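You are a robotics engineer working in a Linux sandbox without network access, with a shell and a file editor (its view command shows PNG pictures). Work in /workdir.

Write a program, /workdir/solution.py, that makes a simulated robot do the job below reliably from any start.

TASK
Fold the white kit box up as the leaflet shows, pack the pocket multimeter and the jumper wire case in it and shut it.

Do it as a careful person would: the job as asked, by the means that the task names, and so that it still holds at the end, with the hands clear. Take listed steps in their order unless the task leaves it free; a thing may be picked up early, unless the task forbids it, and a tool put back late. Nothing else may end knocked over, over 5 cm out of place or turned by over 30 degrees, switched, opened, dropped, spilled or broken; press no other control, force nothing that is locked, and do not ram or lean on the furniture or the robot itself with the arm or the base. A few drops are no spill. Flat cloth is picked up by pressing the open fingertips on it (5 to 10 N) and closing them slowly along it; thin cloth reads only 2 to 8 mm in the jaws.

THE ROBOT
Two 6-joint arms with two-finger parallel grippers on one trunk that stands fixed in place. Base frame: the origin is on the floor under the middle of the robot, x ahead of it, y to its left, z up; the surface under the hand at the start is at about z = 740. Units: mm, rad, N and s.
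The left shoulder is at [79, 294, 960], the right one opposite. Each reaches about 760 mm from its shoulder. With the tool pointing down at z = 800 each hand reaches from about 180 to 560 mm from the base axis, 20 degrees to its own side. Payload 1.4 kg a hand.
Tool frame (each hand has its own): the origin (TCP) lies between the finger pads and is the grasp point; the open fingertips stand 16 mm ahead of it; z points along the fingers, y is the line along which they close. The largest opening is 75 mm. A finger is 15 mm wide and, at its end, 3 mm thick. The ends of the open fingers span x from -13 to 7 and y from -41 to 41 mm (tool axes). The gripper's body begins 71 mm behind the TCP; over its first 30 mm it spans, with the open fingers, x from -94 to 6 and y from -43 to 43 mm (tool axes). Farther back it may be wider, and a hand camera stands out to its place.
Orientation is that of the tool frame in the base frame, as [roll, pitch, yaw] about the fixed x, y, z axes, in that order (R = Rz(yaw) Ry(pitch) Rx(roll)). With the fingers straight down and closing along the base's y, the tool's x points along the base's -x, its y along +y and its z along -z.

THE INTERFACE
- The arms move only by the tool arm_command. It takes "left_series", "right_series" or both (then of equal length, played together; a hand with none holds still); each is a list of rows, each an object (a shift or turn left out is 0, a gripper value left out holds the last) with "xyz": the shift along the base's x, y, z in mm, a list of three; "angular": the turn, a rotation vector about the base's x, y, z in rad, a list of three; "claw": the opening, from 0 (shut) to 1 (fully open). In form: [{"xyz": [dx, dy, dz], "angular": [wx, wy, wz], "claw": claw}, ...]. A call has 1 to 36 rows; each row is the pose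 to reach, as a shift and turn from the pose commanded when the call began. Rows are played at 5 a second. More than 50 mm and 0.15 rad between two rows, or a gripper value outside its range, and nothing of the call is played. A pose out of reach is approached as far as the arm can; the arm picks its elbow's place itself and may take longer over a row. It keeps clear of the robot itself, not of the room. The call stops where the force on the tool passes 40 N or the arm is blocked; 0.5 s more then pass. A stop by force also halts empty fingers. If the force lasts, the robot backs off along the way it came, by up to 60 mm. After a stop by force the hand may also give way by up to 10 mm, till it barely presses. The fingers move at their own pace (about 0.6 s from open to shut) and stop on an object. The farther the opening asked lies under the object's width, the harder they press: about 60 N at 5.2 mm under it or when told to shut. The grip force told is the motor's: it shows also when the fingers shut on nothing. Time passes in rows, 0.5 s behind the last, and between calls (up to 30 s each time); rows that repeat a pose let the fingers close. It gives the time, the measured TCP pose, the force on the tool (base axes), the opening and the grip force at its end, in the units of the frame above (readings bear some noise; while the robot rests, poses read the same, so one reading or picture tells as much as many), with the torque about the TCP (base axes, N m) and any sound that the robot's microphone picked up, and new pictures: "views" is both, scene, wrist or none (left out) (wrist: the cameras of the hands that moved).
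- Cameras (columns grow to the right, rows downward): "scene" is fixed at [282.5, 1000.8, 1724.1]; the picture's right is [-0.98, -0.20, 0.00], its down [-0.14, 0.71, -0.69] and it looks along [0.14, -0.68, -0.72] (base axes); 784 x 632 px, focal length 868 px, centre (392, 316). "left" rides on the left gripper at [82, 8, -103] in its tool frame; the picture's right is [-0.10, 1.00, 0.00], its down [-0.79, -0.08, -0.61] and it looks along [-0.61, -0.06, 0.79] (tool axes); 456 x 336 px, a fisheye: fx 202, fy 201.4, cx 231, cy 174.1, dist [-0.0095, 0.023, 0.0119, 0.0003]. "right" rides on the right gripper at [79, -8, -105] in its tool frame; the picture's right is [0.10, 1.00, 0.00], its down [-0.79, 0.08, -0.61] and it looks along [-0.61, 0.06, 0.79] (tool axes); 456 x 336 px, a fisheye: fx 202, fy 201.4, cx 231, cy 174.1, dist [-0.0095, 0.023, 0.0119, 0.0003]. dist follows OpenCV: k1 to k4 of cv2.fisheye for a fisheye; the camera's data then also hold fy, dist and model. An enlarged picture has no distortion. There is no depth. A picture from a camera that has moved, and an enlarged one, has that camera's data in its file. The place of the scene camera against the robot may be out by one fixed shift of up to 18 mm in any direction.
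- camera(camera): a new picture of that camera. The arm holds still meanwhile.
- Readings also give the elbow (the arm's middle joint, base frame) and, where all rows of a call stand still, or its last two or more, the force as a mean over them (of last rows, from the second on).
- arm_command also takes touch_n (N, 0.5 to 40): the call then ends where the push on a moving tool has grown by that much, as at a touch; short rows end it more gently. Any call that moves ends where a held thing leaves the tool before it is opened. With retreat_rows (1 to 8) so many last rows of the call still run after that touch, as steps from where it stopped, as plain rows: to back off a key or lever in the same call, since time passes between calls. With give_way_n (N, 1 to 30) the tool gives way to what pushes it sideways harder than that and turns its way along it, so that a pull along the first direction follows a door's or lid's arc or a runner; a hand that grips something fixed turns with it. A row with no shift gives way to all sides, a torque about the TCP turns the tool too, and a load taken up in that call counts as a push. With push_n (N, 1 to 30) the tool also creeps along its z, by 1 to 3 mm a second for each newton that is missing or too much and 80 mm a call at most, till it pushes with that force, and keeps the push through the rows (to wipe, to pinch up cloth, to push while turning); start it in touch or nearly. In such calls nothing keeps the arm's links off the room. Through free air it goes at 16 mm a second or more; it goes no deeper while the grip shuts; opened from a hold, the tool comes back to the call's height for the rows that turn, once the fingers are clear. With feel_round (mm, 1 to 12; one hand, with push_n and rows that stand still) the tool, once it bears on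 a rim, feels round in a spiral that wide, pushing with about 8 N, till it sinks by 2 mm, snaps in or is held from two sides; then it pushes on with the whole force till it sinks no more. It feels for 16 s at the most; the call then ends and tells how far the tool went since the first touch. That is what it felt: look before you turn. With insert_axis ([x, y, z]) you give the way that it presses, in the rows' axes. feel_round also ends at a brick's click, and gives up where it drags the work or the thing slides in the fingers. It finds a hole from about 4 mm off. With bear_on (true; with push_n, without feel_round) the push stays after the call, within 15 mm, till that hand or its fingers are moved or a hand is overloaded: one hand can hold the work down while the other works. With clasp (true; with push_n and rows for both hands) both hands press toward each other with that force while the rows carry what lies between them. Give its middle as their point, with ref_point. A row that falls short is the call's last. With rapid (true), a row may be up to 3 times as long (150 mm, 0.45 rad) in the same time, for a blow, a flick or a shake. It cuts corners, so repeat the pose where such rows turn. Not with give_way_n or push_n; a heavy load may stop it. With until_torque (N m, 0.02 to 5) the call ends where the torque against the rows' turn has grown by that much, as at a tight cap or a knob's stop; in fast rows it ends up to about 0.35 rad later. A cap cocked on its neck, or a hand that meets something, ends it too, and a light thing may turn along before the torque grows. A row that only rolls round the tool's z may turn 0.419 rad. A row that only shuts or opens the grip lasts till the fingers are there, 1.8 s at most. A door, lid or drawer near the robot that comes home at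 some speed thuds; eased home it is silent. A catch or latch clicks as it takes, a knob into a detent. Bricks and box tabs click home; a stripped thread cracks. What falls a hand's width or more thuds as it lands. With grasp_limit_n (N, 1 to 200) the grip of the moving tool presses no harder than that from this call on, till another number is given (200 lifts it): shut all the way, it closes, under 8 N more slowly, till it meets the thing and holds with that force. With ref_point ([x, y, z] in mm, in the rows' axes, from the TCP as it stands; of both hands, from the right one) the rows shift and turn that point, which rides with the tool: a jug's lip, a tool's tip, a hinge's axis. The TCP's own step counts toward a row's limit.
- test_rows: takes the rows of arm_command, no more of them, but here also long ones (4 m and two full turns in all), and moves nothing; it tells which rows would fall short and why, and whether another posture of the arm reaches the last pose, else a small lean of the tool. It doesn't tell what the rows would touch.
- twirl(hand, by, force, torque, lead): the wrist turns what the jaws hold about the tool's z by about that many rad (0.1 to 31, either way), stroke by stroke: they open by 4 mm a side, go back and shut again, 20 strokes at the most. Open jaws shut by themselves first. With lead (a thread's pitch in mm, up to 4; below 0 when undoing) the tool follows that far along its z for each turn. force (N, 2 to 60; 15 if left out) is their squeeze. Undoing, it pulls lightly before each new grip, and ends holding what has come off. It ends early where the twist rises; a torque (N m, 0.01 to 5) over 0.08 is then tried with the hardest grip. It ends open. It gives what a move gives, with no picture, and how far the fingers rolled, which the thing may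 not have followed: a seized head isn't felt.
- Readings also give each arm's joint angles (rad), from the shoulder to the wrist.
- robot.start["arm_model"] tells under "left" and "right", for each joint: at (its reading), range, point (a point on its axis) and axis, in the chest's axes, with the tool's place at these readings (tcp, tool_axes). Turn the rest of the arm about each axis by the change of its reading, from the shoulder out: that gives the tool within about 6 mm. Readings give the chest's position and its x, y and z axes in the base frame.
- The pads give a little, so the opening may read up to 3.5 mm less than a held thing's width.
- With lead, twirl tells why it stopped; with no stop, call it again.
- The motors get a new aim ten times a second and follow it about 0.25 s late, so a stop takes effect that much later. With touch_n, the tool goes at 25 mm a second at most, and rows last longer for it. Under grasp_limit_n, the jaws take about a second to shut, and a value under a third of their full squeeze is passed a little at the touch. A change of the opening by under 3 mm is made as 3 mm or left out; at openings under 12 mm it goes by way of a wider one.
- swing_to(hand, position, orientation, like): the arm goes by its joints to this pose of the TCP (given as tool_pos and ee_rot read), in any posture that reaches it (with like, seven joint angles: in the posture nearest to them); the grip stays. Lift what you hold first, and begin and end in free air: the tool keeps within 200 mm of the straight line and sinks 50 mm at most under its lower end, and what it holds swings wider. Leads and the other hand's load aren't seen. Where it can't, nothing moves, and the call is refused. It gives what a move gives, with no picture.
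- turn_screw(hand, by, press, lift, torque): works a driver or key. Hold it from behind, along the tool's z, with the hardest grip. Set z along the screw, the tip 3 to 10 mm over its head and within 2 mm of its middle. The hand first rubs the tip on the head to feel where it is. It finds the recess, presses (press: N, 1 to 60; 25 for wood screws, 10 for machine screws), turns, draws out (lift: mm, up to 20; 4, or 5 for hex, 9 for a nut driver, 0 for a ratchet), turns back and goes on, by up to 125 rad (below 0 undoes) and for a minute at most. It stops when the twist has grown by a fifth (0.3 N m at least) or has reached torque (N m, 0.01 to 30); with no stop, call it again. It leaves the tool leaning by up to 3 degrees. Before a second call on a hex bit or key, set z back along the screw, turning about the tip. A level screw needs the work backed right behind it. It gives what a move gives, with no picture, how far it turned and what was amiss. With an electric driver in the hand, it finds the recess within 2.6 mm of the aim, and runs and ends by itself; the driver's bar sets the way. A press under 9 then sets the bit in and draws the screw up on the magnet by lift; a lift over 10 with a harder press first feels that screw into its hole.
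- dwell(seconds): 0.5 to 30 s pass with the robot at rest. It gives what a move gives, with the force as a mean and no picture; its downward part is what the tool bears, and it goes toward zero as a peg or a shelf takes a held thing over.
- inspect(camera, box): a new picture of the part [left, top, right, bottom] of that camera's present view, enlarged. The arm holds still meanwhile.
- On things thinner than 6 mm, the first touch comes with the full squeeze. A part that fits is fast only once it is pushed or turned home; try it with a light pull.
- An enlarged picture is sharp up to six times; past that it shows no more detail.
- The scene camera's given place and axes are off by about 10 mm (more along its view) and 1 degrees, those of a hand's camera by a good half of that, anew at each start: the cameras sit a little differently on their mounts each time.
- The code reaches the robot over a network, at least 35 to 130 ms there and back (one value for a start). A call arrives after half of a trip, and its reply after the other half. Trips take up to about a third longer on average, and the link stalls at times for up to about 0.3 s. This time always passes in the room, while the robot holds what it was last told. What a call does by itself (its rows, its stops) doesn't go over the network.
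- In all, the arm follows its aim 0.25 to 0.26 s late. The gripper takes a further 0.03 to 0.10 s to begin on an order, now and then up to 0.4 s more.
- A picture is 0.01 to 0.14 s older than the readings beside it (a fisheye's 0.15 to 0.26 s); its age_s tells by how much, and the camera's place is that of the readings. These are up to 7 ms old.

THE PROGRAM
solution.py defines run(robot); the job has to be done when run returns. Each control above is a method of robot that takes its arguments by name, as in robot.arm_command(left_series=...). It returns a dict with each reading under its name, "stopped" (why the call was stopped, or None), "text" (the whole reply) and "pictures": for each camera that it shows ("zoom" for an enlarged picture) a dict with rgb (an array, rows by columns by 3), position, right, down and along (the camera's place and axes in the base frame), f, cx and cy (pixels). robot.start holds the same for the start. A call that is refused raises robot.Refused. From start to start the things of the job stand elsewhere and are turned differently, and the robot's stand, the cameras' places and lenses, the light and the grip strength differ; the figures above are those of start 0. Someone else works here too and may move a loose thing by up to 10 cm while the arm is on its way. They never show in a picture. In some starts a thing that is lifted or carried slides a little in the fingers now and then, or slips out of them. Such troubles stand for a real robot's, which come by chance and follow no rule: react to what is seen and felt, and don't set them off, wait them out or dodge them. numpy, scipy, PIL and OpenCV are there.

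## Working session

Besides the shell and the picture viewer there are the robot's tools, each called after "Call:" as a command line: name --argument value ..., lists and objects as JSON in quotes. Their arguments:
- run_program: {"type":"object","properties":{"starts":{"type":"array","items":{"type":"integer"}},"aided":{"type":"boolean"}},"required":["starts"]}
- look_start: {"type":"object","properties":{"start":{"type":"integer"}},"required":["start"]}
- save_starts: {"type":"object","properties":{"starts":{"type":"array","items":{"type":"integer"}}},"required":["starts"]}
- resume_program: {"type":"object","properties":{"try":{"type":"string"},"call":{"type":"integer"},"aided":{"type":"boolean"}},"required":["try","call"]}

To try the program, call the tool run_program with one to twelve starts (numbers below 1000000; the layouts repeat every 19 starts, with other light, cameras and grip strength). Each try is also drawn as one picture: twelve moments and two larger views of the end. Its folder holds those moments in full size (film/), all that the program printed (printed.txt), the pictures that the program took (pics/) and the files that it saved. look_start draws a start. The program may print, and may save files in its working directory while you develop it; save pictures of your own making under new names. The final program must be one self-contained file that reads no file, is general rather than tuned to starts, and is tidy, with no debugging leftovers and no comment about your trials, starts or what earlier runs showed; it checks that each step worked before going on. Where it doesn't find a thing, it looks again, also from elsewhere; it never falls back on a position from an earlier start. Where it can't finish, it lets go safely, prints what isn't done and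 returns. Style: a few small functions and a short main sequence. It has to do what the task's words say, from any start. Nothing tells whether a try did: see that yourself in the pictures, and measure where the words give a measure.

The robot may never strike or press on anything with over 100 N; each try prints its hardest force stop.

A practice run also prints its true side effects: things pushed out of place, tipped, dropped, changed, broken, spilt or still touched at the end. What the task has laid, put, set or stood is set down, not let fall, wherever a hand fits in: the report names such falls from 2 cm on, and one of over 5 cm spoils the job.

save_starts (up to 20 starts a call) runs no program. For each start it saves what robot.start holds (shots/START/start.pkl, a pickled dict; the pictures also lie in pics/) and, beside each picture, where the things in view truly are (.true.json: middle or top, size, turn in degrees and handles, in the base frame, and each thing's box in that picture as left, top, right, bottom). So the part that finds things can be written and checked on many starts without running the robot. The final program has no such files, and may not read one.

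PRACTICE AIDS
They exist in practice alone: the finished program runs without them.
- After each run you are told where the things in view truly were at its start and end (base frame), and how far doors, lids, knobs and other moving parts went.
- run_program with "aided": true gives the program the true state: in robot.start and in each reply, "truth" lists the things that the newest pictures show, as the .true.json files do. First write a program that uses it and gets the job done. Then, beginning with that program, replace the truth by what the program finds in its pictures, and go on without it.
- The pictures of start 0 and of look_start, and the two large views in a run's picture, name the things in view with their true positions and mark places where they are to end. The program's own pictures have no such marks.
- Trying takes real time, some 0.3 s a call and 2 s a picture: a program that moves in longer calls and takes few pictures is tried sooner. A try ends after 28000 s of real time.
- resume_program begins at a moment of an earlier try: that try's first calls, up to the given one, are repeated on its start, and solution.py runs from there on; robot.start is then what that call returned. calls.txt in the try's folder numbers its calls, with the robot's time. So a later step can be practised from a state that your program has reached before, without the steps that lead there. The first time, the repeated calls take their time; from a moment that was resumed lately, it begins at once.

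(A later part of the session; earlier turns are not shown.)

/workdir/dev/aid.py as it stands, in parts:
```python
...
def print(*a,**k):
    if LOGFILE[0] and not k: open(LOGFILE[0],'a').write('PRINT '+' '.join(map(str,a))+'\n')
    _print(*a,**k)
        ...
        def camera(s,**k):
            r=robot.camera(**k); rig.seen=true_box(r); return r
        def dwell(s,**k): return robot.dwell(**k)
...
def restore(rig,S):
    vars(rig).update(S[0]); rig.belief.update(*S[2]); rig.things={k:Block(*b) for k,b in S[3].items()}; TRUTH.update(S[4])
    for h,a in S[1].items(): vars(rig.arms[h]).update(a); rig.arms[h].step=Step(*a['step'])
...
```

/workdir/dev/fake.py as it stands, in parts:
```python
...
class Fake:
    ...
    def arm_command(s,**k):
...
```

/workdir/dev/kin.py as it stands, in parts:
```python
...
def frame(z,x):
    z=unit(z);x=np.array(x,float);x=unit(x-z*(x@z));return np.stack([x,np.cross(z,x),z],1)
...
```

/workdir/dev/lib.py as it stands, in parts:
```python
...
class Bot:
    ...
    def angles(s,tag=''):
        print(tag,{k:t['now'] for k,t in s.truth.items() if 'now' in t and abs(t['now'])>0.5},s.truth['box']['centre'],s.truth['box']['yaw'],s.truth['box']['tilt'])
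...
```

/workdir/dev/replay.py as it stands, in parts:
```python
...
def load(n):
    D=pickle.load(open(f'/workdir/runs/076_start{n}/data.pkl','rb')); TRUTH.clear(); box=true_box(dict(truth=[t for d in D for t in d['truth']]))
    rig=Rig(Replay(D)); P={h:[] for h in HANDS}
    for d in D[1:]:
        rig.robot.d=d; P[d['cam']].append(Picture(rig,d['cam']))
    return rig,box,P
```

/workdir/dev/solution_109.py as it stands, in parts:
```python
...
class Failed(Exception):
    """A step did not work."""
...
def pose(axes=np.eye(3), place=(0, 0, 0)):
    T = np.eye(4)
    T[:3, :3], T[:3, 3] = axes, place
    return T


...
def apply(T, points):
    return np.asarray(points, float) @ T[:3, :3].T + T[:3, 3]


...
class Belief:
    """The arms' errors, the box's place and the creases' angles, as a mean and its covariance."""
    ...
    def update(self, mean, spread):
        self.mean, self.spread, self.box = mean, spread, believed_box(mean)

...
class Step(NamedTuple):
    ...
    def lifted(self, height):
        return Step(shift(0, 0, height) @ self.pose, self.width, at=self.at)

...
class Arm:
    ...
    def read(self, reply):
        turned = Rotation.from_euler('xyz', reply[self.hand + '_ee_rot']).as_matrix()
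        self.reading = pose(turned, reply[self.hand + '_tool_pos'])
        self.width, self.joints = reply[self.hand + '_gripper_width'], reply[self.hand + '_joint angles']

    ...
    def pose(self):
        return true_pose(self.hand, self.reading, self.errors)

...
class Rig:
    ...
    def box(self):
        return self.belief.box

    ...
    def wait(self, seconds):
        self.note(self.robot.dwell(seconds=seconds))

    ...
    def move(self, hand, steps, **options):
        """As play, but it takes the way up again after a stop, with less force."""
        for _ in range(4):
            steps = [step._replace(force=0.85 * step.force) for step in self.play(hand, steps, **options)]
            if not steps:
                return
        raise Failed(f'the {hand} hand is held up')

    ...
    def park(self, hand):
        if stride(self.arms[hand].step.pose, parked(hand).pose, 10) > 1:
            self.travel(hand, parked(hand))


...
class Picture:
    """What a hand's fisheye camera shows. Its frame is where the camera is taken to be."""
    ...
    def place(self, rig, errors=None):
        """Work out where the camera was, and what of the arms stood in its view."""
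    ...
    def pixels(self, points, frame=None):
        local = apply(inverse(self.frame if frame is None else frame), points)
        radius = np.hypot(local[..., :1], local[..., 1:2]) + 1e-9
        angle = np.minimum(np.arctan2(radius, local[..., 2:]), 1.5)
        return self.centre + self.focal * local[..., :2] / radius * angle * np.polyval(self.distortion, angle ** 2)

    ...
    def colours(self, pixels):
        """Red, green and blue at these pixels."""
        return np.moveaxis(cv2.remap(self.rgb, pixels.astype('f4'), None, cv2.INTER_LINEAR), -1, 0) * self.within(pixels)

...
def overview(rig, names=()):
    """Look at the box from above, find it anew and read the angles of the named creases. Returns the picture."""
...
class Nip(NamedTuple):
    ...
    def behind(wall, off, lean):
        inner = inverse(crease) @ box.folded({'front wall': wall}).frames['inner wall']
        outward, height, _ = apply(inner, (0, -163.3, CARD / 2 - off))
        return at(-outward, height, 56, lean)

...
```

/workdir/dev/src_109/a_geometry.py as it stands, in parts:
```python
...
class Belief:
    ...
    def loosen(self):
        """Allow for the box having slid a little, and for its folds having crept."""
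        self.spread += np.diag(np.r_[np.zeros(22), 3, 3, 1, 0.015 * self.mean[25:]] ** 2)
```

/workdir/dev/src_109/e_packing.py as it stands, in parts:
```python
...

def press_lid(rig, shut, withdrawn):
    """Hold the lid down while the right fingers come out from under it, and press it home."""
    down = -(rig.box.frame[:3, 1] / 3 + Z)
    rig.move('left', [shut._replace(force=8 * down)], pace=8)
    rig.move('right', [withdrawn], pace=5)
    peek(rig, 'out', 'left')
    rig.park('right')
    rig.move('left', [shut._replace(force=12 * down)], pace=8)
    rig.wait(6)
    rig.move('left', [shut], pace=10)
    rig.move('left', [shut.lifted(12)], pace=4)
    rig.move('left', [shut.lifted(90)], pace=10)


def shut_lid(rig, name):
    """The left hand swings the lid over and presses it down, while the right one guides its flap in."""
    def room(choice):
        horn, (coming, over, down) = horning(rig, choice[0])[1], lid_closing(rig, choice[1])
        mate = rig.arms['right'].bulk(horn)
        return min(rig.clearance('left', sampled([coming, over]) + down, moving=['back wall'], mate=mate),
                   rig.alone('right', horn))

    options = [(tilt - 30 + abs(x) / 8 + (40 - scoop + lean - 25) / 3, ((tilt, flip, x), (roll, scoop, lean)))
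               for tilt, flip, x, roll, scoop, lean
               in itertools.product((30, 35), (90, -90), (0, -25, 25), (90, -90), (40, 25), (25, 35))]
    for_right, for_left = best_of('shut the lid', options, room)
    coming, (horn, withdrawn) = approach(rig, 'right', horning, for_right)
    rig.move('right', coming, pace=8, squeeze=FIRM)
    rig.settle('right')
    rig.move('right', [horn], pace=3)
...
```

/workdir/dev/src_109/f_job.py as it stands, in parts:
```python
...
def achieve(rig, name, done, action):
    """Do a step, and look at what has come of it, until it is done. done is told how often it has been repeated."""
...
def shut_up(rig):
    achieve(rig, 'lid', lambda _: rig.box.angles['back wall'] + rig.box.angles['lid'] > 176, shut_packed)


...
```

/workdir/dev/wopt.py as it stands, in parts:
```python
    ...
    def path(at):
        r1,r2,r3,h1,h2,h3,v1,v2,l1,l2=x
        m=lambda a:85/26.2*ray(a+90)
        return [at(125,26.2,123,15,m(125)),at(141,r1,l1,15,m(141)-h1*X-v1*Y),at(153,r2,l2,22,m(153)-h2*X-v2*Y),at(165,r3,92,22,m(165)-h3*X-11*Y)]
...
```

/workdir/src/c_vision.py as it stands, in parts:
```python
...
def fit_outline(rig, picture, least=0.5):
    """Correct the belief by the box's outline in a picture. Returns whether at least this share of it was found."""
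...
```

Call:
resume_program --try "109_start134" --call 648 --aided true

```text
start 134: the program ran to its end; ended at 1466 s after 11 calls; force stops 2, the hardest at 40 N; side effects: none; picture: runs/110_start134/film.png
truly, at the start (base frame, mm): white kit box middle [266.0, 37.0, 741.0], turned -2.0 degrees; pocket multimeter middle [323.0, -246.0, 751.0], turned -104.0 degrees; white kit box inside top [266.0, 39.0, 743.0], turned -2.0 degrees; jumper wire case middle [484.0, -216.0, 749.0], turned -145.0 degrees; white kit box back wall middle [270.0, 143.0, 741.0], turned to -0.0 degrees (shut 90.0, open 0.0); white kit box right side middle [386.0, 33.0, 741.0], turned to 0.0 degrees (shut 90.0, open 0.0); white kit box front wall middle [262.0, -68.0, 741.0], turned to -0.0 degrees (shut 90.0, open 0.0); white kit box left side middle [146.0, 42.0, 741.0], turned to 0.0 degrees (shut 90.0, open 0.0); white kit box wall top middle [261.0, -95.0, 741.0], turned to -0.0 degrees (shut 90.0, open 0.0); white kit box right back ear middle [390.0, 137.0, 741.0], turned to 0.0 degrees (shut 90.0, open 0.0); white kit box left back ear middle [150.0, 147.0, 741.0], turned to 0.0 degrees (shut 90.0, open 0.0); white kit box right front ear middle [381.0, -75.0, 741.0], turned to -0.0 degrees (shut 90.0, open 0.0); white kit box inner wall middle [260.0, -121.0, 741.0], turned to 0.0 degrees (shut 90.0, open 0.0); white kit box left front ear middle [142.0, -65.0, 741.0], turned to -0.0 degrees (shut 90.0, open 0.0); white kit box lid middle [274.0, 242.0, 741.0], turned to 0.0 degrees (shut 90.0, open 0.0); white kit box right lid wing middle [384.0, 241.0, 741.0], turned to 0.0 degrees (shut 90.0, open 0.0)
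truly, at the end (base frame, mm): white kit box middle [375.0, 44.0, 741.0], turned -3.0 degrees; pocket multimeter middle [415.0, 37.0, 754.0], turned -4.0 degrees; white kit box inside top [375.0, 46.0, 743.0], turned -3.0 degrees; jumper wire case middle [332.0, 53.0, 752.0], turned 177.0 degrees; white kit box lid middle [375.0, 52.0, 794.0], turned to 88.6 degrees (shut 90.0, open 0.0); white kit box wall top middle [371.0, -34.0, 789.0], turned to 78.9 degrees (shut 90.0, open 0.0); white kit box lid flap middle [371.0, -26.0, 781.0], turned to 89.8 degrees (shut 90.0, open 0.0); white kit box left lid wing middle [287.0, 52.0, 777.0], turned to 102.6 degrees (shut 90.0, open 0.0); white kit box inner wall middle [371.0, -30.0, 767.0], turned to 100.1 degrees (shut 90.0, open 0.0); white kit box left side middle [278.0, 49.0, 765.0], turned to 90.1 degrees (shut 90.0, open 0.0); white kit box front wall middle [371.0, -37.0, 765.0], turned to 89.5 degrees (shut 90.0, open 0.0); white kit box back wall middle [379.0, 127.0, 765.0], turned to 87.0 degrees (shut 90.0, open 0.0); white kit box left front ear middle [304.0, -31.0, 765.0], turned to 89.6 degrees (shut 90.0, open 0.0); white kit box left back ear middle [309.0, 126.0, 765.0], turned to 89.4 degrees (shut 90.0, open 0.0); white kit box right lid wing middle [463.0, 43.0, 777.0], turned to 102.4 degrees (shut 90.0, open 0.0); white kit box right side middle [471.0, 40.0, 765.0], turned to 89.5 degrees (shut 90.0, open 0.0)
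truly, parts that move: white kit box back wall turns from 90 (shut) to 0 (open) degrees: -0 at the start, -0.7 to 90.6 on the way, 87 at the end; white kit box right side turns from 90 (shut) to 0 (open) degrees: 0 at the start, 0 to 149.5 on the way, 89.5 at the end; white kit box front wall turns from 90 (shut) to 0 (open) degrees: -0 at the start, -0.8 to 90.6 on the way, 89.5 at the end; white kit box left side turns from 90 (shut) to 0 (open) degrees: 0 at the start, 0 to 150.7 on the way, 90.1 at the end; white kit box wall top turns from 90 (shut) to 0 (open) degrees: -0 at the start, -0.5 to 80.4 on the way, 78.9 at the end; white kit box right back ear turns from 90 (shut) to 0 (open) degrees: 0 at the start, -32.7 to 149.5 on the way, 87.8 at the end; white kit box left back ear turns from 90 (shut) to 0 (open) degrees: 0 at the start, -37.1 to 149 on the way, 89.4 at the end; white kit box right front ear turns from 90 (shut) to 0 (open) degrees: -0 at the start, -32.1 to 149.2 on the way, 89.6 at the end
se': ([332.0, 53.0, 752.0], 177.0), 'lid': 85.5, 'lid flap': 117.4, 'wall top': 78.9, 'inner wall': 100.1, 'front wall': 89.5, 'left lid wing': 102.7, 'right lid wing': 102.4, 'back wall': 90.6, 'left front ear': 89.6, 'left side': 90.1, 'right front ear': 89.6, 'right side': 89.5}
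[369.8, 28.3, 813.5] [3.0, -0.1, 3.7]
lift 0 {'': ([375.0, 44.0, 741.0], -3.0), 'pocket multimeter': ([415.0, 37.0, 754.0], -4.0), 'inside': (None, -3.0), 'jumper wire case': ([332.0, 53.0, 752.0], 177.0), 'lid': 86.6, 'lid flap': 116.0, 'wall top': 78.9, 'inner wall': 100.1, 'front wall': 89.5, 'left lid wing': 102.7, 'right lid wing': 102.4, 'back wall': 89.3, 'left front ear': 89.6, 'left side': 90.1, 'right front ear': 89.6, 'right side': 89.5}
[356.5, 39.7, 823.7] [0.3, 1.0, -0.9]
lift 1 {'': ([375.0, 44.0, 741.0], -3.0), 'pocket multimeter': ([415.0, 37.0, 754.0], -4.0), 'inside': (None, -3.0), 'jumper wire case': ([332.0, 53.0, 752.0], 177.0), 'lid': 88.6, 'lid flap': 89.8, 'left lid wing': 102.6, 'wall top': 78.9, 'inner wall': 100.1, 'left side': 90.1, 'front wall': 89.5, 'back wall': 87.0, 'left front ear': 89.6, 'left back ear': 89.4, 'right lid wing': 102.4, 'right side': 89.5}
[355.4, 39.3, 847.7] [0.2, -0.5, -1.8]
lift 2 {'': ([375.0, 44.0, 741.0], -3.0), 'pocket multimeter': ([415.0, 37.0, 754.0], -4.0), 'inside': (None, -3.0), 'jumper wire case': ([332.0, 53.0, 752.0], 177.0), 'lid': 88.6, 'lid flap': 89.8, 'wall top': 78.9, 'left lid wing': 102.6, 'inner wall': 100.1, 'left side': 90.1, 'front wall': 89.5, 'back wall': 87.0, 'left front ear': 89.6, 'left back ear': 89.4, 'right lid wing': 102.4, 'right side': 89.5}
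[354.6, 39.4, 870.6] [-0.1, -0.7, -0.6]
lift 3 {'': ([375.0, 44.0, 741.0], -3.0), 'pocket multimeter': ([415.0, 37.0, 754.0], -4.0), 'inside': (None, -3.0), 'jumper wire case': ([332.0, 53.0, 752.0], 177.0), 'lid': 88.6, 'wall top': 78.9, 'lid flap': 89.8, 'left lid wing': 102.6, 'inner wall': 100.1, 'left side': 90.1, 'front wall': 89.5, 'back wall': 87.0, 'left front ear': 89.6, 'left back ear': 89.4, 'right lid wing': 102.4, 'right side': 89.5}
later {'': ([375.0, 44.0, 741.0], -3.0), 'pocket multimeter': ([415.0, 37.0, 754.0], -4.0), 'inside': (None, -3.0), 'jumper wire case': ([332.0, 53.0, 752.0], 177.0), 'lid': 88.6, 'wall top': 78.9, 'lid flap': 89.8, 'left lid wing': 102.6, 'inner wall': 100.1, 'left side': 90.1, 'front wall': 89.5, 'back wall': 87.0, 'left front ear': 89.6, 'left back ear': 89.4, 'right lid wing': 102.4, 'right side': 89.5}
```

```bash
cd /workdir && cat > solution.py <<'E'
def tell(robot, tag, r):
    T = robot.camera(camera='scene').get('truth') or []
    D = {t['name'].replace('white kit box', '').strip(): t.get('now', t.get('centre')) for t in T}
    print(tag, r['left_tool_pos'], r['left_contact_force'], [(k, D.get(k)) for k in ('', 'back wall', 'lid', 'lid flap')])
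def run(robot):
    tell(robot, 'pressed', robot.start)
    r = robot.arm_command(left_series=[{'xyz': [0, 0, 6.5 * (i + 1)]} for i in range(8)])
    tell(robot, 'let go', r)
    r = robot.arm_command(left_series=[{'xyz': [0, 0, -6.5 * (i + 1)]} for i in range(8)])
    r = robot.dwell(seconds=4)
    tell(robot, 'pressed again', r)
    r = robot.arm_command(left_series=[{'xyz': [0, 0, 8 * (i + 1)]} for i in range(14)])
    tell(robot, 'off', r)
E
sed -n 1125,1150p dev/solution_109.py; grep -n "debug\|peek" src/e_packing.py src/f_job.py; diff -r src dev/src_109 && echo srcsame
```

```text
def approach(rig, hand, steps, choice):
    """Go to the first of the steps for a choice, look at the box from there, and work the steps out anew."""
    rig.worker = hand
    rig.travel(hand, steps(rig, choice)[0][0])
    look(rig, hand)
    return steps(rig, choice)


def sampled(stages):
    """Every second step of a move's stages, which is enough to check its room."""
    return sum(stages, [])[::2]


def touching(axes, point, toward, width=0, force=0):
    """The step in which the shut fingertips, coming along `toward`, touch a face at the point and push on it."""
    corners = np.array([(x, y, 16) for x in (-8, 5) for y in (-3, 3)])
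    reach = corners @ axes.T @ toward
    tip = corners[reach > reach.max() - 1].mean(0)
    return Step(pose(axes, point - axes @ tip), width, force * toward, tip)


HOLDING_PLACES = {'left': [('base', 50), ('back wall', 108), ('lid', 165)],
                  'right': [*(('base', y) for y in (50, 25, 0, -25, -60)), ('front wall', -108), ('inner wall', -158)]}

src/e_packing.py:48:    debug(' slid', (inverse(item.frame) @ found.frame)[:3, 3], np.degrees(rotvec((inverse(item.frame) @ found.frame)[:3, :3])))
src/e_packing.py:60:    peek(rig, 'taken', 'right')
src/e_packing.py:72:    peek(rig, 'down', 'right')
src/e_packing.py:121:    peek(rig, 'carried', 'right')
src/e_packing.py:157:    peek(rig, 'on it', 'right')
src/e_packing.py:159:    peek(rig, 'slid', 'right')
src/e_packing.py:230:    peek(rig, 'drawn', 'right')
src/e_packing.py:233:        peek(rig, 'pressed', 'left')
src/e_packing.py:244:    peek(rig, 'out', 'left')
src/e_packing.py:269:    peek(rig, 'horn', 'right')
src/e_packing.py:275:    peek(rig, 'under', 'left')
src/e_packing.py:278:    peek(rig, 'over', 'left')
src/f_job.py:75:                debug_done(rig, 'aside ' + name)
src/f_job.py:77:        debug_done(rig, 'carried')
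src/f_job.py:119:        debug_done(rig, action.__name__ + ' ' + name)
srcsame
```

Call:
resume_program --try "109_start134" --call 648 --aided true

```text
start 134: the program ran to its end; ended at 1463 s after 8 calls; force stops 0; side effects: none; picture: runs/111_start134/film.png
truly, at the start (base frame, mm): white kit box middle [266.0, 37.0, 741.0], turned -2.0 degrees; pocket multimeter middle [323.0, -246.0, 751.0], turned -104.0 degrees; white kit box inside top [266.0, 39.0, 743.0], turned -2.0 degrees; jumper wire case middle [484.0, -216.0, 749.0], turned -145.0 degrees; white kit box back wall middle [270.0, 143.0, 741.0], turned to -0.0 degrees (shut 90.0, open 0.0); white kit box right side middle [386.0, 33.0, 741.0], turned to 0.0 degrees (shut 90.0, open 0.0); white kit box front wall middle [262.0, -68.0, 741.0], turned to -0.0 degrees (shut 90.0, open 0.0); white kit box left side middle [146.0, 42.0, 741.0], turned to 0.0 degrees (shut 90.0, open 0.0); white kit box wall top middle [261.0, -95.0, 741.0], turned to -0.0 degrees (shut 90.0, open 0.0); white kit box right back ear middle [390.0, 137.0, 741.0], turned to 0.0 degrees (shut 90.0, open 0.0); white kit box left back ear middle [150.0, 147.0, 741.0], turned to 0.0 degrees (shut 90.0, open 0.0); white kit box right front ear middle [381.0, -75.0, 741.0], turned to -0.0 degrees (shut 90.0, open 0.0); white kit box inner wall middle [260.0, -121.0, 741.0], turned to 0.0 degrees (shut 90.0, open 0.0); white kit box left front ear middle [142.0, -65.0, 741.0], turned to -0.0 degrees (shut 90.0, open 0.0); white kit box lid middle [274.0, 242.0, 741.0], turned to 0.0 degrees (shut 90.0, open 0.0); white kit box right lid wing middle [384.0, 241.0, 741.0], turned to 0.0 degrees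 (shut 90.0, open 0.0)
truly, at the end (base frame, mm): white kit box middle [375.0, 44.0, 741.0], turned -3.0 degrees; white kit box lid middle [375.0, 51.0, 786.0], turned to 94.1 degrees (shut 90.0, open 0.0); white kit box wall top middle [371.0, -34.0, 789.0], turned to 78.8 degrees (shut 90.0, open 0.0); white kit box left lid wing middle [287.0, 53.0, 769.0], turned to 102.6 degrees (shut 90.0, open 0.0); white kit box lid flap middle [371.0, -26.0, 765.0], turned to 85.6 degrees (shut 90.0, open 0.0); white kit box left side middle [278.0, 49.0, 765.0], turned to 90.1 degrees (shut 90.0, open 0.0); white kit box front wall middle [370.0, -37.0, 765.0], turned to 89.5 degrees (shut 90.0, open 0.0); white kit box back wall middle [379.0, 127.0, 765.0], turned to 87.5 degrees (shut 90.0, open 0.0); white kit box left back ear middle [309.0, 126.0, 765.0], turned to 89.4 degrees (shut 90.0, open 0.0); white kit box right side middle [471.0, 39.0, 765.0], turned to 89.6 degrees (shut 90.0, open 0.0); leaflet middle [660.0, 122.0, 873.0], turned -79.0 degrees
truly, parts that move: white kit box back wall turns from 90 (shut) to 0 (open) degrees: -0 at the start, -0 to 90.6 on the way, 87.5 at the end; white kit box right side turns from 90 (shut) to 0 (open) degrees: 0 at the start, 0 to 89.6 on the way, 89.6 at the end; white kit box front wall turns from 90 (shut) to 0 (open) degrees: -0 at the start, -0 to 89.5 on the way, 89.5 at the end; white kit box left side turns from 90 (shut) to 0 (open) degrees: 0 at the start, 0 to 90.1 on the way, 90.1 at the end; white kit box wall top turns from 90 (shut) to 0 (open) degrees: -0 at the start, -0 to 78.9 on the way, 78.8 at the end; white kit box right back ear turns from 90 (shut) to 0 (open) degrees: 0 at the start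, 0 to 0 on the way, 0 at the end; white kit box left back ear turns from 90 (shut) to 0 (open) degrees: 0 at the start, 0 to 90.1 on the way, 89.4 at the end; white kit box right front ear turns from 90 (shut) to 0 (open) degrees: -0 at the start, -0 to -0 on the way, -0 at the end
pressed [370.1, 27.7, 811.1] [1.1, 2.9, 12.6] [('', [375.0, 44.0, 741.0]), ('back wall', 90.6), ('lid', 85.5), ('lid flap', 117.4)]
let go [356.3, 36.8, 826.5] [1.3, -0.2, -0.3] [('', [375.0, 44.0, 741.0]), ('back wall', 87.0), ('lid', 88.7), ('lid flap', 89.7)]
pressed again [357.8, 33.8, 801.1] [-0.5, 1.7, 8.4] [('', [375.0, 44.0, 741.0]), ('back wall', 90.5), ('lid', 92.0), ('lid flap', 88.4)]
off [356.3, 38.6, 886.5] [0.7, -1.5, -1.3] [('', [375.0, 44.0, 741.0]), ('back wall', 87.5), ('lid', 94.1), ('lid flap', 85.6)]
```

```bash
cd /workdir && cp dev/solution_109.py solution.py && cat > dev/seam.py <<'E'
exec(open('/workdir/dev/aid.py').read())
def seam(box,picture):
    points = apply(box.frame, np.dstack(np.meshgrid(np.arange(-40, 41, 5), np.arange(-90, -63), 50, indexing='ij')))
    red = np.median(picture.colours(picture.pixels(points))[0], 0)
    banks = np.minimum(np.maximum.accumulate(red), np.maximum.accumulate(red[::-1])[::-1])
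    return (red/banks).min(), np.argmin(red/banks)-90, red
for r in sorted(glob.glob('/workdir/runs/10[0-5]_start*'))+sorted(glob.glob('/workdir/runs/09[5-9]_start*')):
    S=sorted(glob.glob(r+'/shot*.pkl'))
    if not S: continue
    try: P,D,seen=pickle.load(open(S[-1],'rb'))
    except Exception as e: print(r,e); continue
    rig=type('R',(),{})(); rig.belief=Belief(); rig.belief.update(*D[2]); rig.box=rig.belief.box
    if rig.box.angles['back wall']+rig.box.angles['lid']<170: continue
    rig.arms={h:type('A',(),a)() for h,a in D[1].items()}
    p=Picture.__new__(Picture); vars(p).update(P); p.rgb=p.rgb.astype('f4'); p.place(rig)
    v,y,red=seam(rig.box,p)
    print(r[-13:],p.hand,round(float(v),2),y,round(rig.box.angles['back wall']+rig.box.angles['lid']),seen and round(seen[1]['back wall']+seen[1]['lid']))
E
python dev/seam.py
```

```text
s/100_start57 left 0.55 -70 182 182
s/103_start58 left 0.41 -70 179 181
s/104_start39 left 0.67 -68 179 182
s/104_start50 left 0.45 -71 182 182
s/104_start56 left 0.6 -69 180 181
s/104_start57 left 0.58 -69 182 182
s/104_start59 left 0.45 -71 182 182
s/104_start61 left 0.69 -68 180 182
s/104_start63 left 0.67 -68 180 182
s/104_start64 left 0.46 -70 182 182
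s/104_start67 left 0.71 -68 180 182
s/104_start71 left 0.46 -70 179 182
s/104_start74 left 0.64 -68 180 182
s/105_start44 left 0.55 -69 180 182
s/105_start46 left 0.5 -71 181 180
s/105_start47 left 0.59 -70 181 182
s/105_start49 left 0.46 -70 179 182
s/105_start51 left 0.67 -68 181 182
s/105_start52 left 0.5 -70 180 182
s/105_start53 left 0.7 -68 180 182
s/105_start54 left 0.59 -69 180 182
s/105_start60 left 0.62 -69 179 182
s/105_start61 left 0.59 -68 181 182
s/105_start62 left 0.62 -69 181 182
s/105_start79 left 0.65 -68 179 182
s/095_start38 left 0.55 -77 181 180
s/095_start40 left 0.44 -80 181 182
s/095_start41 left 0.65 -75 181 181
s/095_start46 left 0.44 -75 181 182
s/095_start47 left 0.67 -76 181 180
s/095_start49 left 0.45 -76 181 181
s/095_start50 left 0.55 -78 181 180
s/095_start51 left 0.55 -77 181 181
s/095_start52 left 0.4 -73 181 182
s/095_start53 left 0.73 -78 181 180
s/095_start54 left 0.36 -75 181 181
s/095_start56 left 0.61 -76 181 181
s/096_start57 right nan -90 181 108
s/096_start58 left 0.46 -82 181 180
s/096_start59 left 0.45 -79 181 182
s/096_start60 left 0.53 -79 181 182
s/096_start61 left 0.61 -83 181 180
s/096_start62 left 0.63 -75 181 180
s/096_start63 left 0.52 -75 181 180
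s/096_start67 left 0.48 -74 181 182
s/096_start71 left 0.4 -76 181 181
s/096_start74 left 0.46 -74 181 181
s/096_start79 left 0.5 -76 181 181
s/097_start57 left 0.5 -71 182 182
s/098_start64 left 0.69 -70 182 182
s/099_start57 left 0.55 -70 182 182/workdir/dev/seam.py:6: RuntimeWarning: invalid value encountered in divide
  return (red/banks).min(), np.argmin(red/banks)-90, red
```

```bash
cd /workdir && python - <<'E'
import re
p='src/e_packing.py'; s=open(p).read()
a=s.index('def press_lid'); b=s.index('def shut_lid')
print(s[a:b])
new='''def press_lid(rig, shut, withdrawn):
    """Hold the lid down while the right fingers come out from under it, and press it till it sinks no further.

    It is let go between the presses, so that a flap whose edge has landed on an item springs off it."""
    down, heights = -(rig.box.frame[:3, 1] / 3 + Z), [np.inf]
    rig.move('left', [shut._replace(force=8 * down)], pace=8)
    rig.move('right', [withdrawn], pace=5)
    rig.park('right')
    while True:
        rig.move('left', [shut._replace(force=12 * down)], pace=8)
        rig.wait(6)
        heights.append(rig.arms['left'].pose[2, 3])
        rig.move('left', [shut], pace=10)
        rig.move('left', [shut.lifted(18)], pace=4)
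        if heights[-1] > heights[-2] - 3:
            break
        rig.move('left', [shut], pace=4)
    rig.move('left', [shut.lifted(90)], pace=10)


def seam_shows(box, picture):
    """Whether the dark seam between the lid and the front wall is seen. A lid that stands proud hides it from behind."""
    points = apply(box.frame, np.dstack(np.meshgrid(np.arange(-40, 41, 5), np.arange(-88, -65), 50, indexing='ij')))
    red = np.median(picture.colours(picture.pixels(points))[0], 0)
    banks = np.minimum(np.maximum.accumulate(red), np.maximum.accumulate(red[::-1])[::-1])
    return (red < 0.84 * banks).any()


'''
open(p,'w').write(s[:a]+new+s[b:])
p='src/f_job.py'; s=open(p).read()
old="""    achieve(rig, 'lid', lambda _: rig.box.angles['back wall'] + rig.box.angles['lid'] > 176, shut_packed)
"""
assert old in s
s=s.replace(old,old+"""    if not any(seam_shows(rig.box, overview(rig)) for _ in range(2)):
        raise Failed('the lid stands proud of the walls')
""")
open(p,'w').write(s)
E
python dev/build.py && diff dev/solution_109.py solution.py; sed -n 801,840p solution.py
cat > dev/seam2.py <<'E'
exec(open('/workdir/dev/aid.py').read())
from PIL import Image
def seam(box,picture):
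    points = apply(box.frame, np.dstack(np.meshgrid(np.arange(-40, 41, 5), np.arange(-88, -65), 50, indexing='ij')))
    red = np.median(picture.colours(picture.pixels(points))[0], 0)
    banks = np.minimum(np.maximum.accumulate(red), np.maximum.accumulate(red[::-1])[::-1])
    return (red/banks).min(), np.argmin(red/banks)-88, red
out=[]
for r in sorted(glob.glob('/workdir/runs/10[0-5]_start*'))+sorted(glob.glob('/workdir/runs/09[5-6]_start*')):
    S=sorted(glob.glob(r+'/shot*.pkl'))
    if len(S)<3: continue
    rig=type('R',(),{})(); P,D,seen=pickle.load(open(S[-1],'rb'))
    rig.belief=Belief(); rig.belief.update(*D[2]); rig.box=rig.belief.box
    if rig.box.angles['back wall']+rig.box.angles['lid']<170 or P['hand']!='left': continue
    rig.arms={h:type('A',(),a)() for h,a in D[1].items()}
    P=pickle.load(open(S[-2],'rb'))[0]
    p=Picture.__new__(Picture); vars(p).update(P); p.rgb=p.rgb.astype('f4'); p.place(rig)
    v,y,red=seam(rig.box,p); out.append((round(float(v),2),int(y),bool(seam_shows(rig.box,p))))
print(out)
for s in range(124,136):
    row=[]
    for f in sorted(glob.glob(f'/workdir/runs/109_start{s}/pics/*.png'),key=lambda f:int(os.path.basename(f)[:3]))[-2:]:
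        im=cv2.GaussianBlur(np.array(Image.open(f).convert('RGB')).astype('f4'),(0,0),0.6)
        v=[]
        for x in range(215,245,3):
            red=im[:,x:x+3,0].mean(1); white=(im[:,x,0]>0.85*im[:,x,1])
            e=max(y for y in range(140,205) if white[y] and red[y]>0.6*np.median(red[130:150])); red=red[e-9:e+3]
            banks = np.minimum(np.maximum.accumulate(red), np.maximum.accumulate(red[::-1])[::-1]); v.append((red/banks).min())
        row.append(round(float(np.median(v)),2))
    print(s,row)
E
python dev/seam2.py
```

```text
def press_lid(rig, shut, withdrawn):
    """Hold the lid down while the right fingers come out from under it, and press it home."""
    down = -(rig.box.frame[:3, 1] / 3 + Z)
    rig.move('left', [shut._replace(force=8 * down)], pace=8)
    rig.move('right', [withdrawn], pace=5)
    peek(rig, 'out', 'left')
    rig.park('right')
    rig.move('left', [shut._replace(force=12 * down)], pace=8)
    rig.wait(6)
    rig.move('left', [shut], pace=10)
    rig.move('left', [shut.lifted(12)], pace=4)
    rig.move('left', [shut.lifted(90)], pace=10)



2129 lines
1896,1897c1896,1899
<     """Hold the lid down while the right fingers come out from under it, and press it home."""
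<     down = -(rig.box.frame[:3, 1] / 3 + Z)
---
>     """Hold the lid down while the right fingers come out from under it, and press it till it sinks no further.
> 
>     It is let go between the presses, so that a flap whose edge has landed on an item springs off it."""
>     down, heights = -(rig.box.frame[:3, 1] / 3 + Z), [np.inf]
1901,1904c1903,1911
<     rig.move('left', [shut._replace(force=12 * down)], pace=8)
<     rig.wait(6)
<     rig.move('left', [shut], pace=10)
<     rig.move('left', [shut.lifted(12)], pace=4)
---
>     while True:
>         rig.move('left', [shut._replace(force=12 * down)], pace=8)
>         rig.wait(6)
>         heights.append(rig.arms['left'].pose[2, 3])
>         rig.move('left', [shut], pace=10)
>         rig.move('left', [shut.lifted(18)], pace=4)
>         if heights[-1] > heights[-2] - 3:
>             break
>         rig.move('left', [shut], pace=4)
1907a1915,1922
> def seam_shows(box, picture):
>     """Whether the dark seam between the lid and the front wall is seen. A lid that stands proud hides it from behind."""
>     points = apply(box.frame, np.dstack(np.meshgrid(np.arange(-40, 41, 5), np.arange(-88, -65), 50, indexing='ij')))
>     red = np.median(picture.colours(picture.pixels(points))[0], 0)
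>     banks = np.minimum(np.maximum.accumulate(red), np.maximum.accumulate(red[::-1])[::-1])
>     return (red < 0.84 * banks).any()
> 
> 
2091a2107,2108
>     if not any(seam_shows(rig.box, overview(rig)) for _ in range(2)):
>         raise Failed('the lid stands proud of the walls')
def fit_outline(rig, picture, least=0.5):
    """Correct the belief by the box's outline in a picture. Returns whether at least this share of it was found."""
    belief, hand = rig.belief, picture.hand
    prior = np.r_[belief.mean, np.zeros(6)]
    spread = block_diag(belief.spread, np.diag(JOINT_SLACK ** 2))
    nudges = np.diag(np.sqrt(np.diag(spread)) / 1000)

    def scene(x):
        errors = x[ARM_PART[hand]] + np.r_[x[-6:], np.zeros(5)]
        return believed_box(x), true_pose(hand, picture.readings[hand][0], errors) @ rig.arms[hand].mount, errors

    x = prior
    for doubt in (3, 3, 2, 1, 0.5, 0.2, 0, 0):
        box, _, errors = scene(x)
        edges, pixels, normals = outline(rig, box, picture.place(rig, errors))
        if len(edges) < 20:
            return False
        slopes = np.array([((picture.pixels(edge_points(box, edges), frame) - pixels) * normals).sum(1) / nudge.sum()
                           for nudge in nudges for box, frame, _ in [scene(x + nudge)]]).T
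        reach = np.clip(doubt * np.sqrt((slopes @ spread * slopes).sum(1)), 2.5, 36)
        offsets, found = card_edges(picture, pixels, normals, reach)
        change = np.zeros(len(x))
        for scale in (2, 1, 0.5, 0.25, 0.2):
            weighted = slopes.T * found / (1 + ((offsets - slopes @ change) / (scale * reach)) ** 2)
            certainty = np.linalg.inv(spread) + weighted @ slopes
            change = np.linalg.solve(certainty, weighted @ offsets + np.linalg.solve(spread, prior - x))
        x = x + change
    fitting = found & (np.abs(offsets - slopes @ change) < 1)
    surprise = np.sqrt((x - prior) @ np.linalg.solve(spread, x - prior))
    if fitting.mean() < least or surprise > 8:
        return False
    belief.update(x[:-6], np.linalg.inv(certainty)[:-6, :-6])
    picture.errors = scene(x)[2]
    return True


CELL = 3
TABLE_CELLS = np.dstack([*np.mgrid[60:800:CELL, -560:720:CELL], np.full((247, 427), TABLE)])


[(0.88, -69, False), (0.46, -70, True), (0.59, -71, True), (0.66, -70, True), (0.54, -71, True), (0.83, -69, True), (0.88, -69, False), (0.52, -70, True), (0.55, -71, True), (0.8, -70, True), (0.5, -71, True), (0.45, -72, True), (0.56, -70, True), (0.53, -71, True), (0.43, -73, True), (0.51, -72, True), (0.47, -71, True), (0.63, -70, True), (0.52, -72, True), (0.63, -70, True), (0.53, -70, True), (0.5, -71, True), (0.49, -71, True), (0.55, -71, True), (0.5, -71, True), (nan, -88, False), (nan, -88, False), (0.96, -76, False), (nan, -88, False), (nan, -88, False), (0.94, -71, False), (0.99, -78, False), (nan, -88, False), (nan, -88, False), (0.97, -67, False), (nan, -88, False), (nan, -88, False), (nan, -88, False), (0.97, -69, False), (0.95, -68, False), (nan, -88, False), (nan, -88, False), (nan, -88, False), (0.78, -70, True), (nan, -88, False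), (nan, -88, False), (nan, -88, False)]
124 [0.43, 0.45]
125 [0.43, 0.47]
126 [0.52, 0.44]
127 [0.44, 0.44]
128 [0.44, 0.47]
129 [0.43, 0.47]
130 [0.48, 0.4]
131 [0.43, 0.46]
132 [0.39, 0.37]
133 [0.45, 0.39]
134 [1.0, 0.92]
135 [0.45, 0.41]
/workdir/dev/seam2.py:7: RuntimeWarning: invalid value encountered in divide
  return (red/banks).min(), np.argmin(red/banks)-88, red
```

```bash
cd /workdir && cat > dev/seam3.py <<'E'
exec(open('/workdir/dev/aid.py').read())
def seam(box,picture,a,b):
    points = apply(box.frame, np.dstack(np.meshgrid(np.arange(-40, 41, 5), np.arange(a,b), 50, indexing='ij')))
    red = np.median(picture.colours(picture.pixels(points))[0], 0)
    banks = np.minimum(np.maximum.accumulate(red), np.maximum.accumulate(red[::-1])[::-1])
    return round(float((red/banks).min()),2), int(np.argmin(red/banks)+a)
for r in sorted(glob.glob('/workdir/runs/10[0-5]_start*')):
    S=sorted(glob.glob(r+'/shot*.pkl'))
    if len(S)<3: continue
    P,D,seen=pickle.load(open(S[-2],'rb'))
    class Rg(Rig):
        def __init__(s): pass
    rig=Rg(); rig.belief=Belief(); rig.arms={h:Arm.__new__(Arm) for h in HANDS}; restore(rig,D)
    if rig.box.angles['back wall']+rig.box.angles['lid']<170 or P['hand']!='left': continue
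    p=Picture.__new__(Picture); vars(p).update(P); p.rgb=p.rgb.astype('f4')
    rig.belief.loosen(); ok=fit_outline(rig,p,0.75) and fit_outline(rig,p)
    print(r[-12:],ok,seam(rig.box,p,-88,-65),seam(rig.box,p,-88,-60),'line',seam(rig.box,p,-64,-45))
E
python dev/seam3.py
```

```text
/100_start57 True (1.0, -88) (0.64, -66) line (0.96, -49)
/103_start58 True (0.58, -69) (0.37, -69) line (0.85, -53)
/104_start39 True (0.91, -68) (0.45, -68) line (0.88, -51)
/104_start50 True (0.9, -68) (0.48, -68) line (0.93, -51)
/104_start56 True (0.7, -69) (0.46, -69) line (0.89, -53)
/104_start57 True (0.98, -67) (0.55, -67) line (0.94, -50)
/104_start59 True (0.99, -67) (0.55, -67) line (0.91, -49)
/104_start61 True (0.77, -68) (0.39, -68) line (0.9, -52)
/104_start63 True (0.86, -68) (0.43, -68) line (0.88, -52)
/104_start64 True (1.0, -67) (0.58, -67) line (0.93, -48)
/104_start67 True (0.7, -69) (0.4, -69) line (0.86, -52)
/104_start71 True (0.8, -69) (0.38, -69) line (0.86, -52)
/104_start74 True (0.81, -68) (0.43, -68) line (0.91, -51)
/105_start44 True (0.81, -68) (0.45, -68) line (0.9, -52)
/105_start46 True (0.43, -71) (0.42, -71) line (0.86, -55)
/105_start47 True (0.77, -69) (0.47, -69) line (0.92, -52)
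/105_start49 True (0.77, -69) (0.41, -69) line (0.86, -52)
/105_start51 True (0.83, -69) (0.47, -69) line (0.91, -52)
/105_start52 True (0.88, -69) (0.45, -69) line (0.86, -51)
/105_start53 True (0.82, -68) (0.48, -68) line (0.92, -52)
/105_start54 True (0.91, -67) (0.44, -67) line (0.85, -51)
/105_start60 True (0.75, -69) (0.42, -69) line (0.89, -52)
/105_start61 True (0.79, -68) (0.4, -68) line (0.88, -52)
/105_start62 True (0.86, -68) (0.43, -68) line (0.87, -51)
/105_start79 True (0.76, -69) (0.42, -69) line (0.9, -52)
```

```bash
cd /workdir && sed -i 's/np.arange(-88, -65), 50/np.arange(-88, -56), 50/; s/red < 0.84 \* banks/red < 0.78 * banks/' src/e_packing.py && python dev/build.py && python -c "import solution" && diff dev/solution_109.py solution.py && true; sed -i "s/    print(r\[-12:\],ok,.*/    print(ok,seam_shows(rig.box,p),end='; ')/" dev/seam3.py && python dev/seam3.py; cp solution.py dev/solution_112.py; cp -r src dev/src_112
```

```text
2129 lines
1896,1897c1896,1899
<     """Hold the lid down while the right fingers come out from under it, and press it home."""
<     down = -(rig.box.frame[:3, 1] / 3 + Z)
---
>     """Hold the lid down while the right fingers come out from under it, and press it till it sinks no further.
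> 
>     It is let go between the presses, so that a flap whose edge has landed on an item springs off it."""
>     down, heights = -(rig.box.frame[:3, 1] / 3 + Z), [np.inf]
1901,1904c1903,1911
<     rig.move('left', [shut._replace(force=12 * down)], pace=8)
<     rig.wait(6)
<     rig.move('left', [shut], pace=10)
<     rig.move('left', [shut.lifted(12)], pace=4)
---
>     while True:
>         rig.move('left', [shut._replace(force=12 * down)], pace=8)
>         rig.wait(6)
>         heights.append(rig.arms['left'].pose[2, 3])
>         rig.move('left', [shut], pace=10)
>         rig.move('left', [shut.lifted(18)], pace=4)
>         if heights[-1] > heights[-2] - 3:
>             break
>         rig.move('left', [shut], pace=4)
1907a1915,1922
> def seam_shows(box, picture):
>     """Whether the dark seam between the lid and the front wall is seen. A lid that stands proud hides it from behind."""
>     points = apply(box.frame, np.dstack(np.meshgrid(np.arange(-40, 41, 5), np.arange(-88, -56), 50, indexing='ij')))
>     red = np.median(picture.colours(picture.pixels(points))[0], 0)
>     banks = np.minimum(np.maximum.accumulate(red), np.maximum.accumulate(red[::-1])[::-1])
>     return (red < 0.78 * banks).any()
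> 
> 
2091a2107,2108
>     if not any(seam_shows(rig.box, overview(rig)) for _ in range(2)):
>         raise Failed('the lid stands proud of the walls')
True True; True True; True True; True True; True True; True True; True True; True True; True True; True True; True True; True True; True True; True True; True True; True True; True True; True True; True True; True True; True True; True True; True True; True True; True True; 
```

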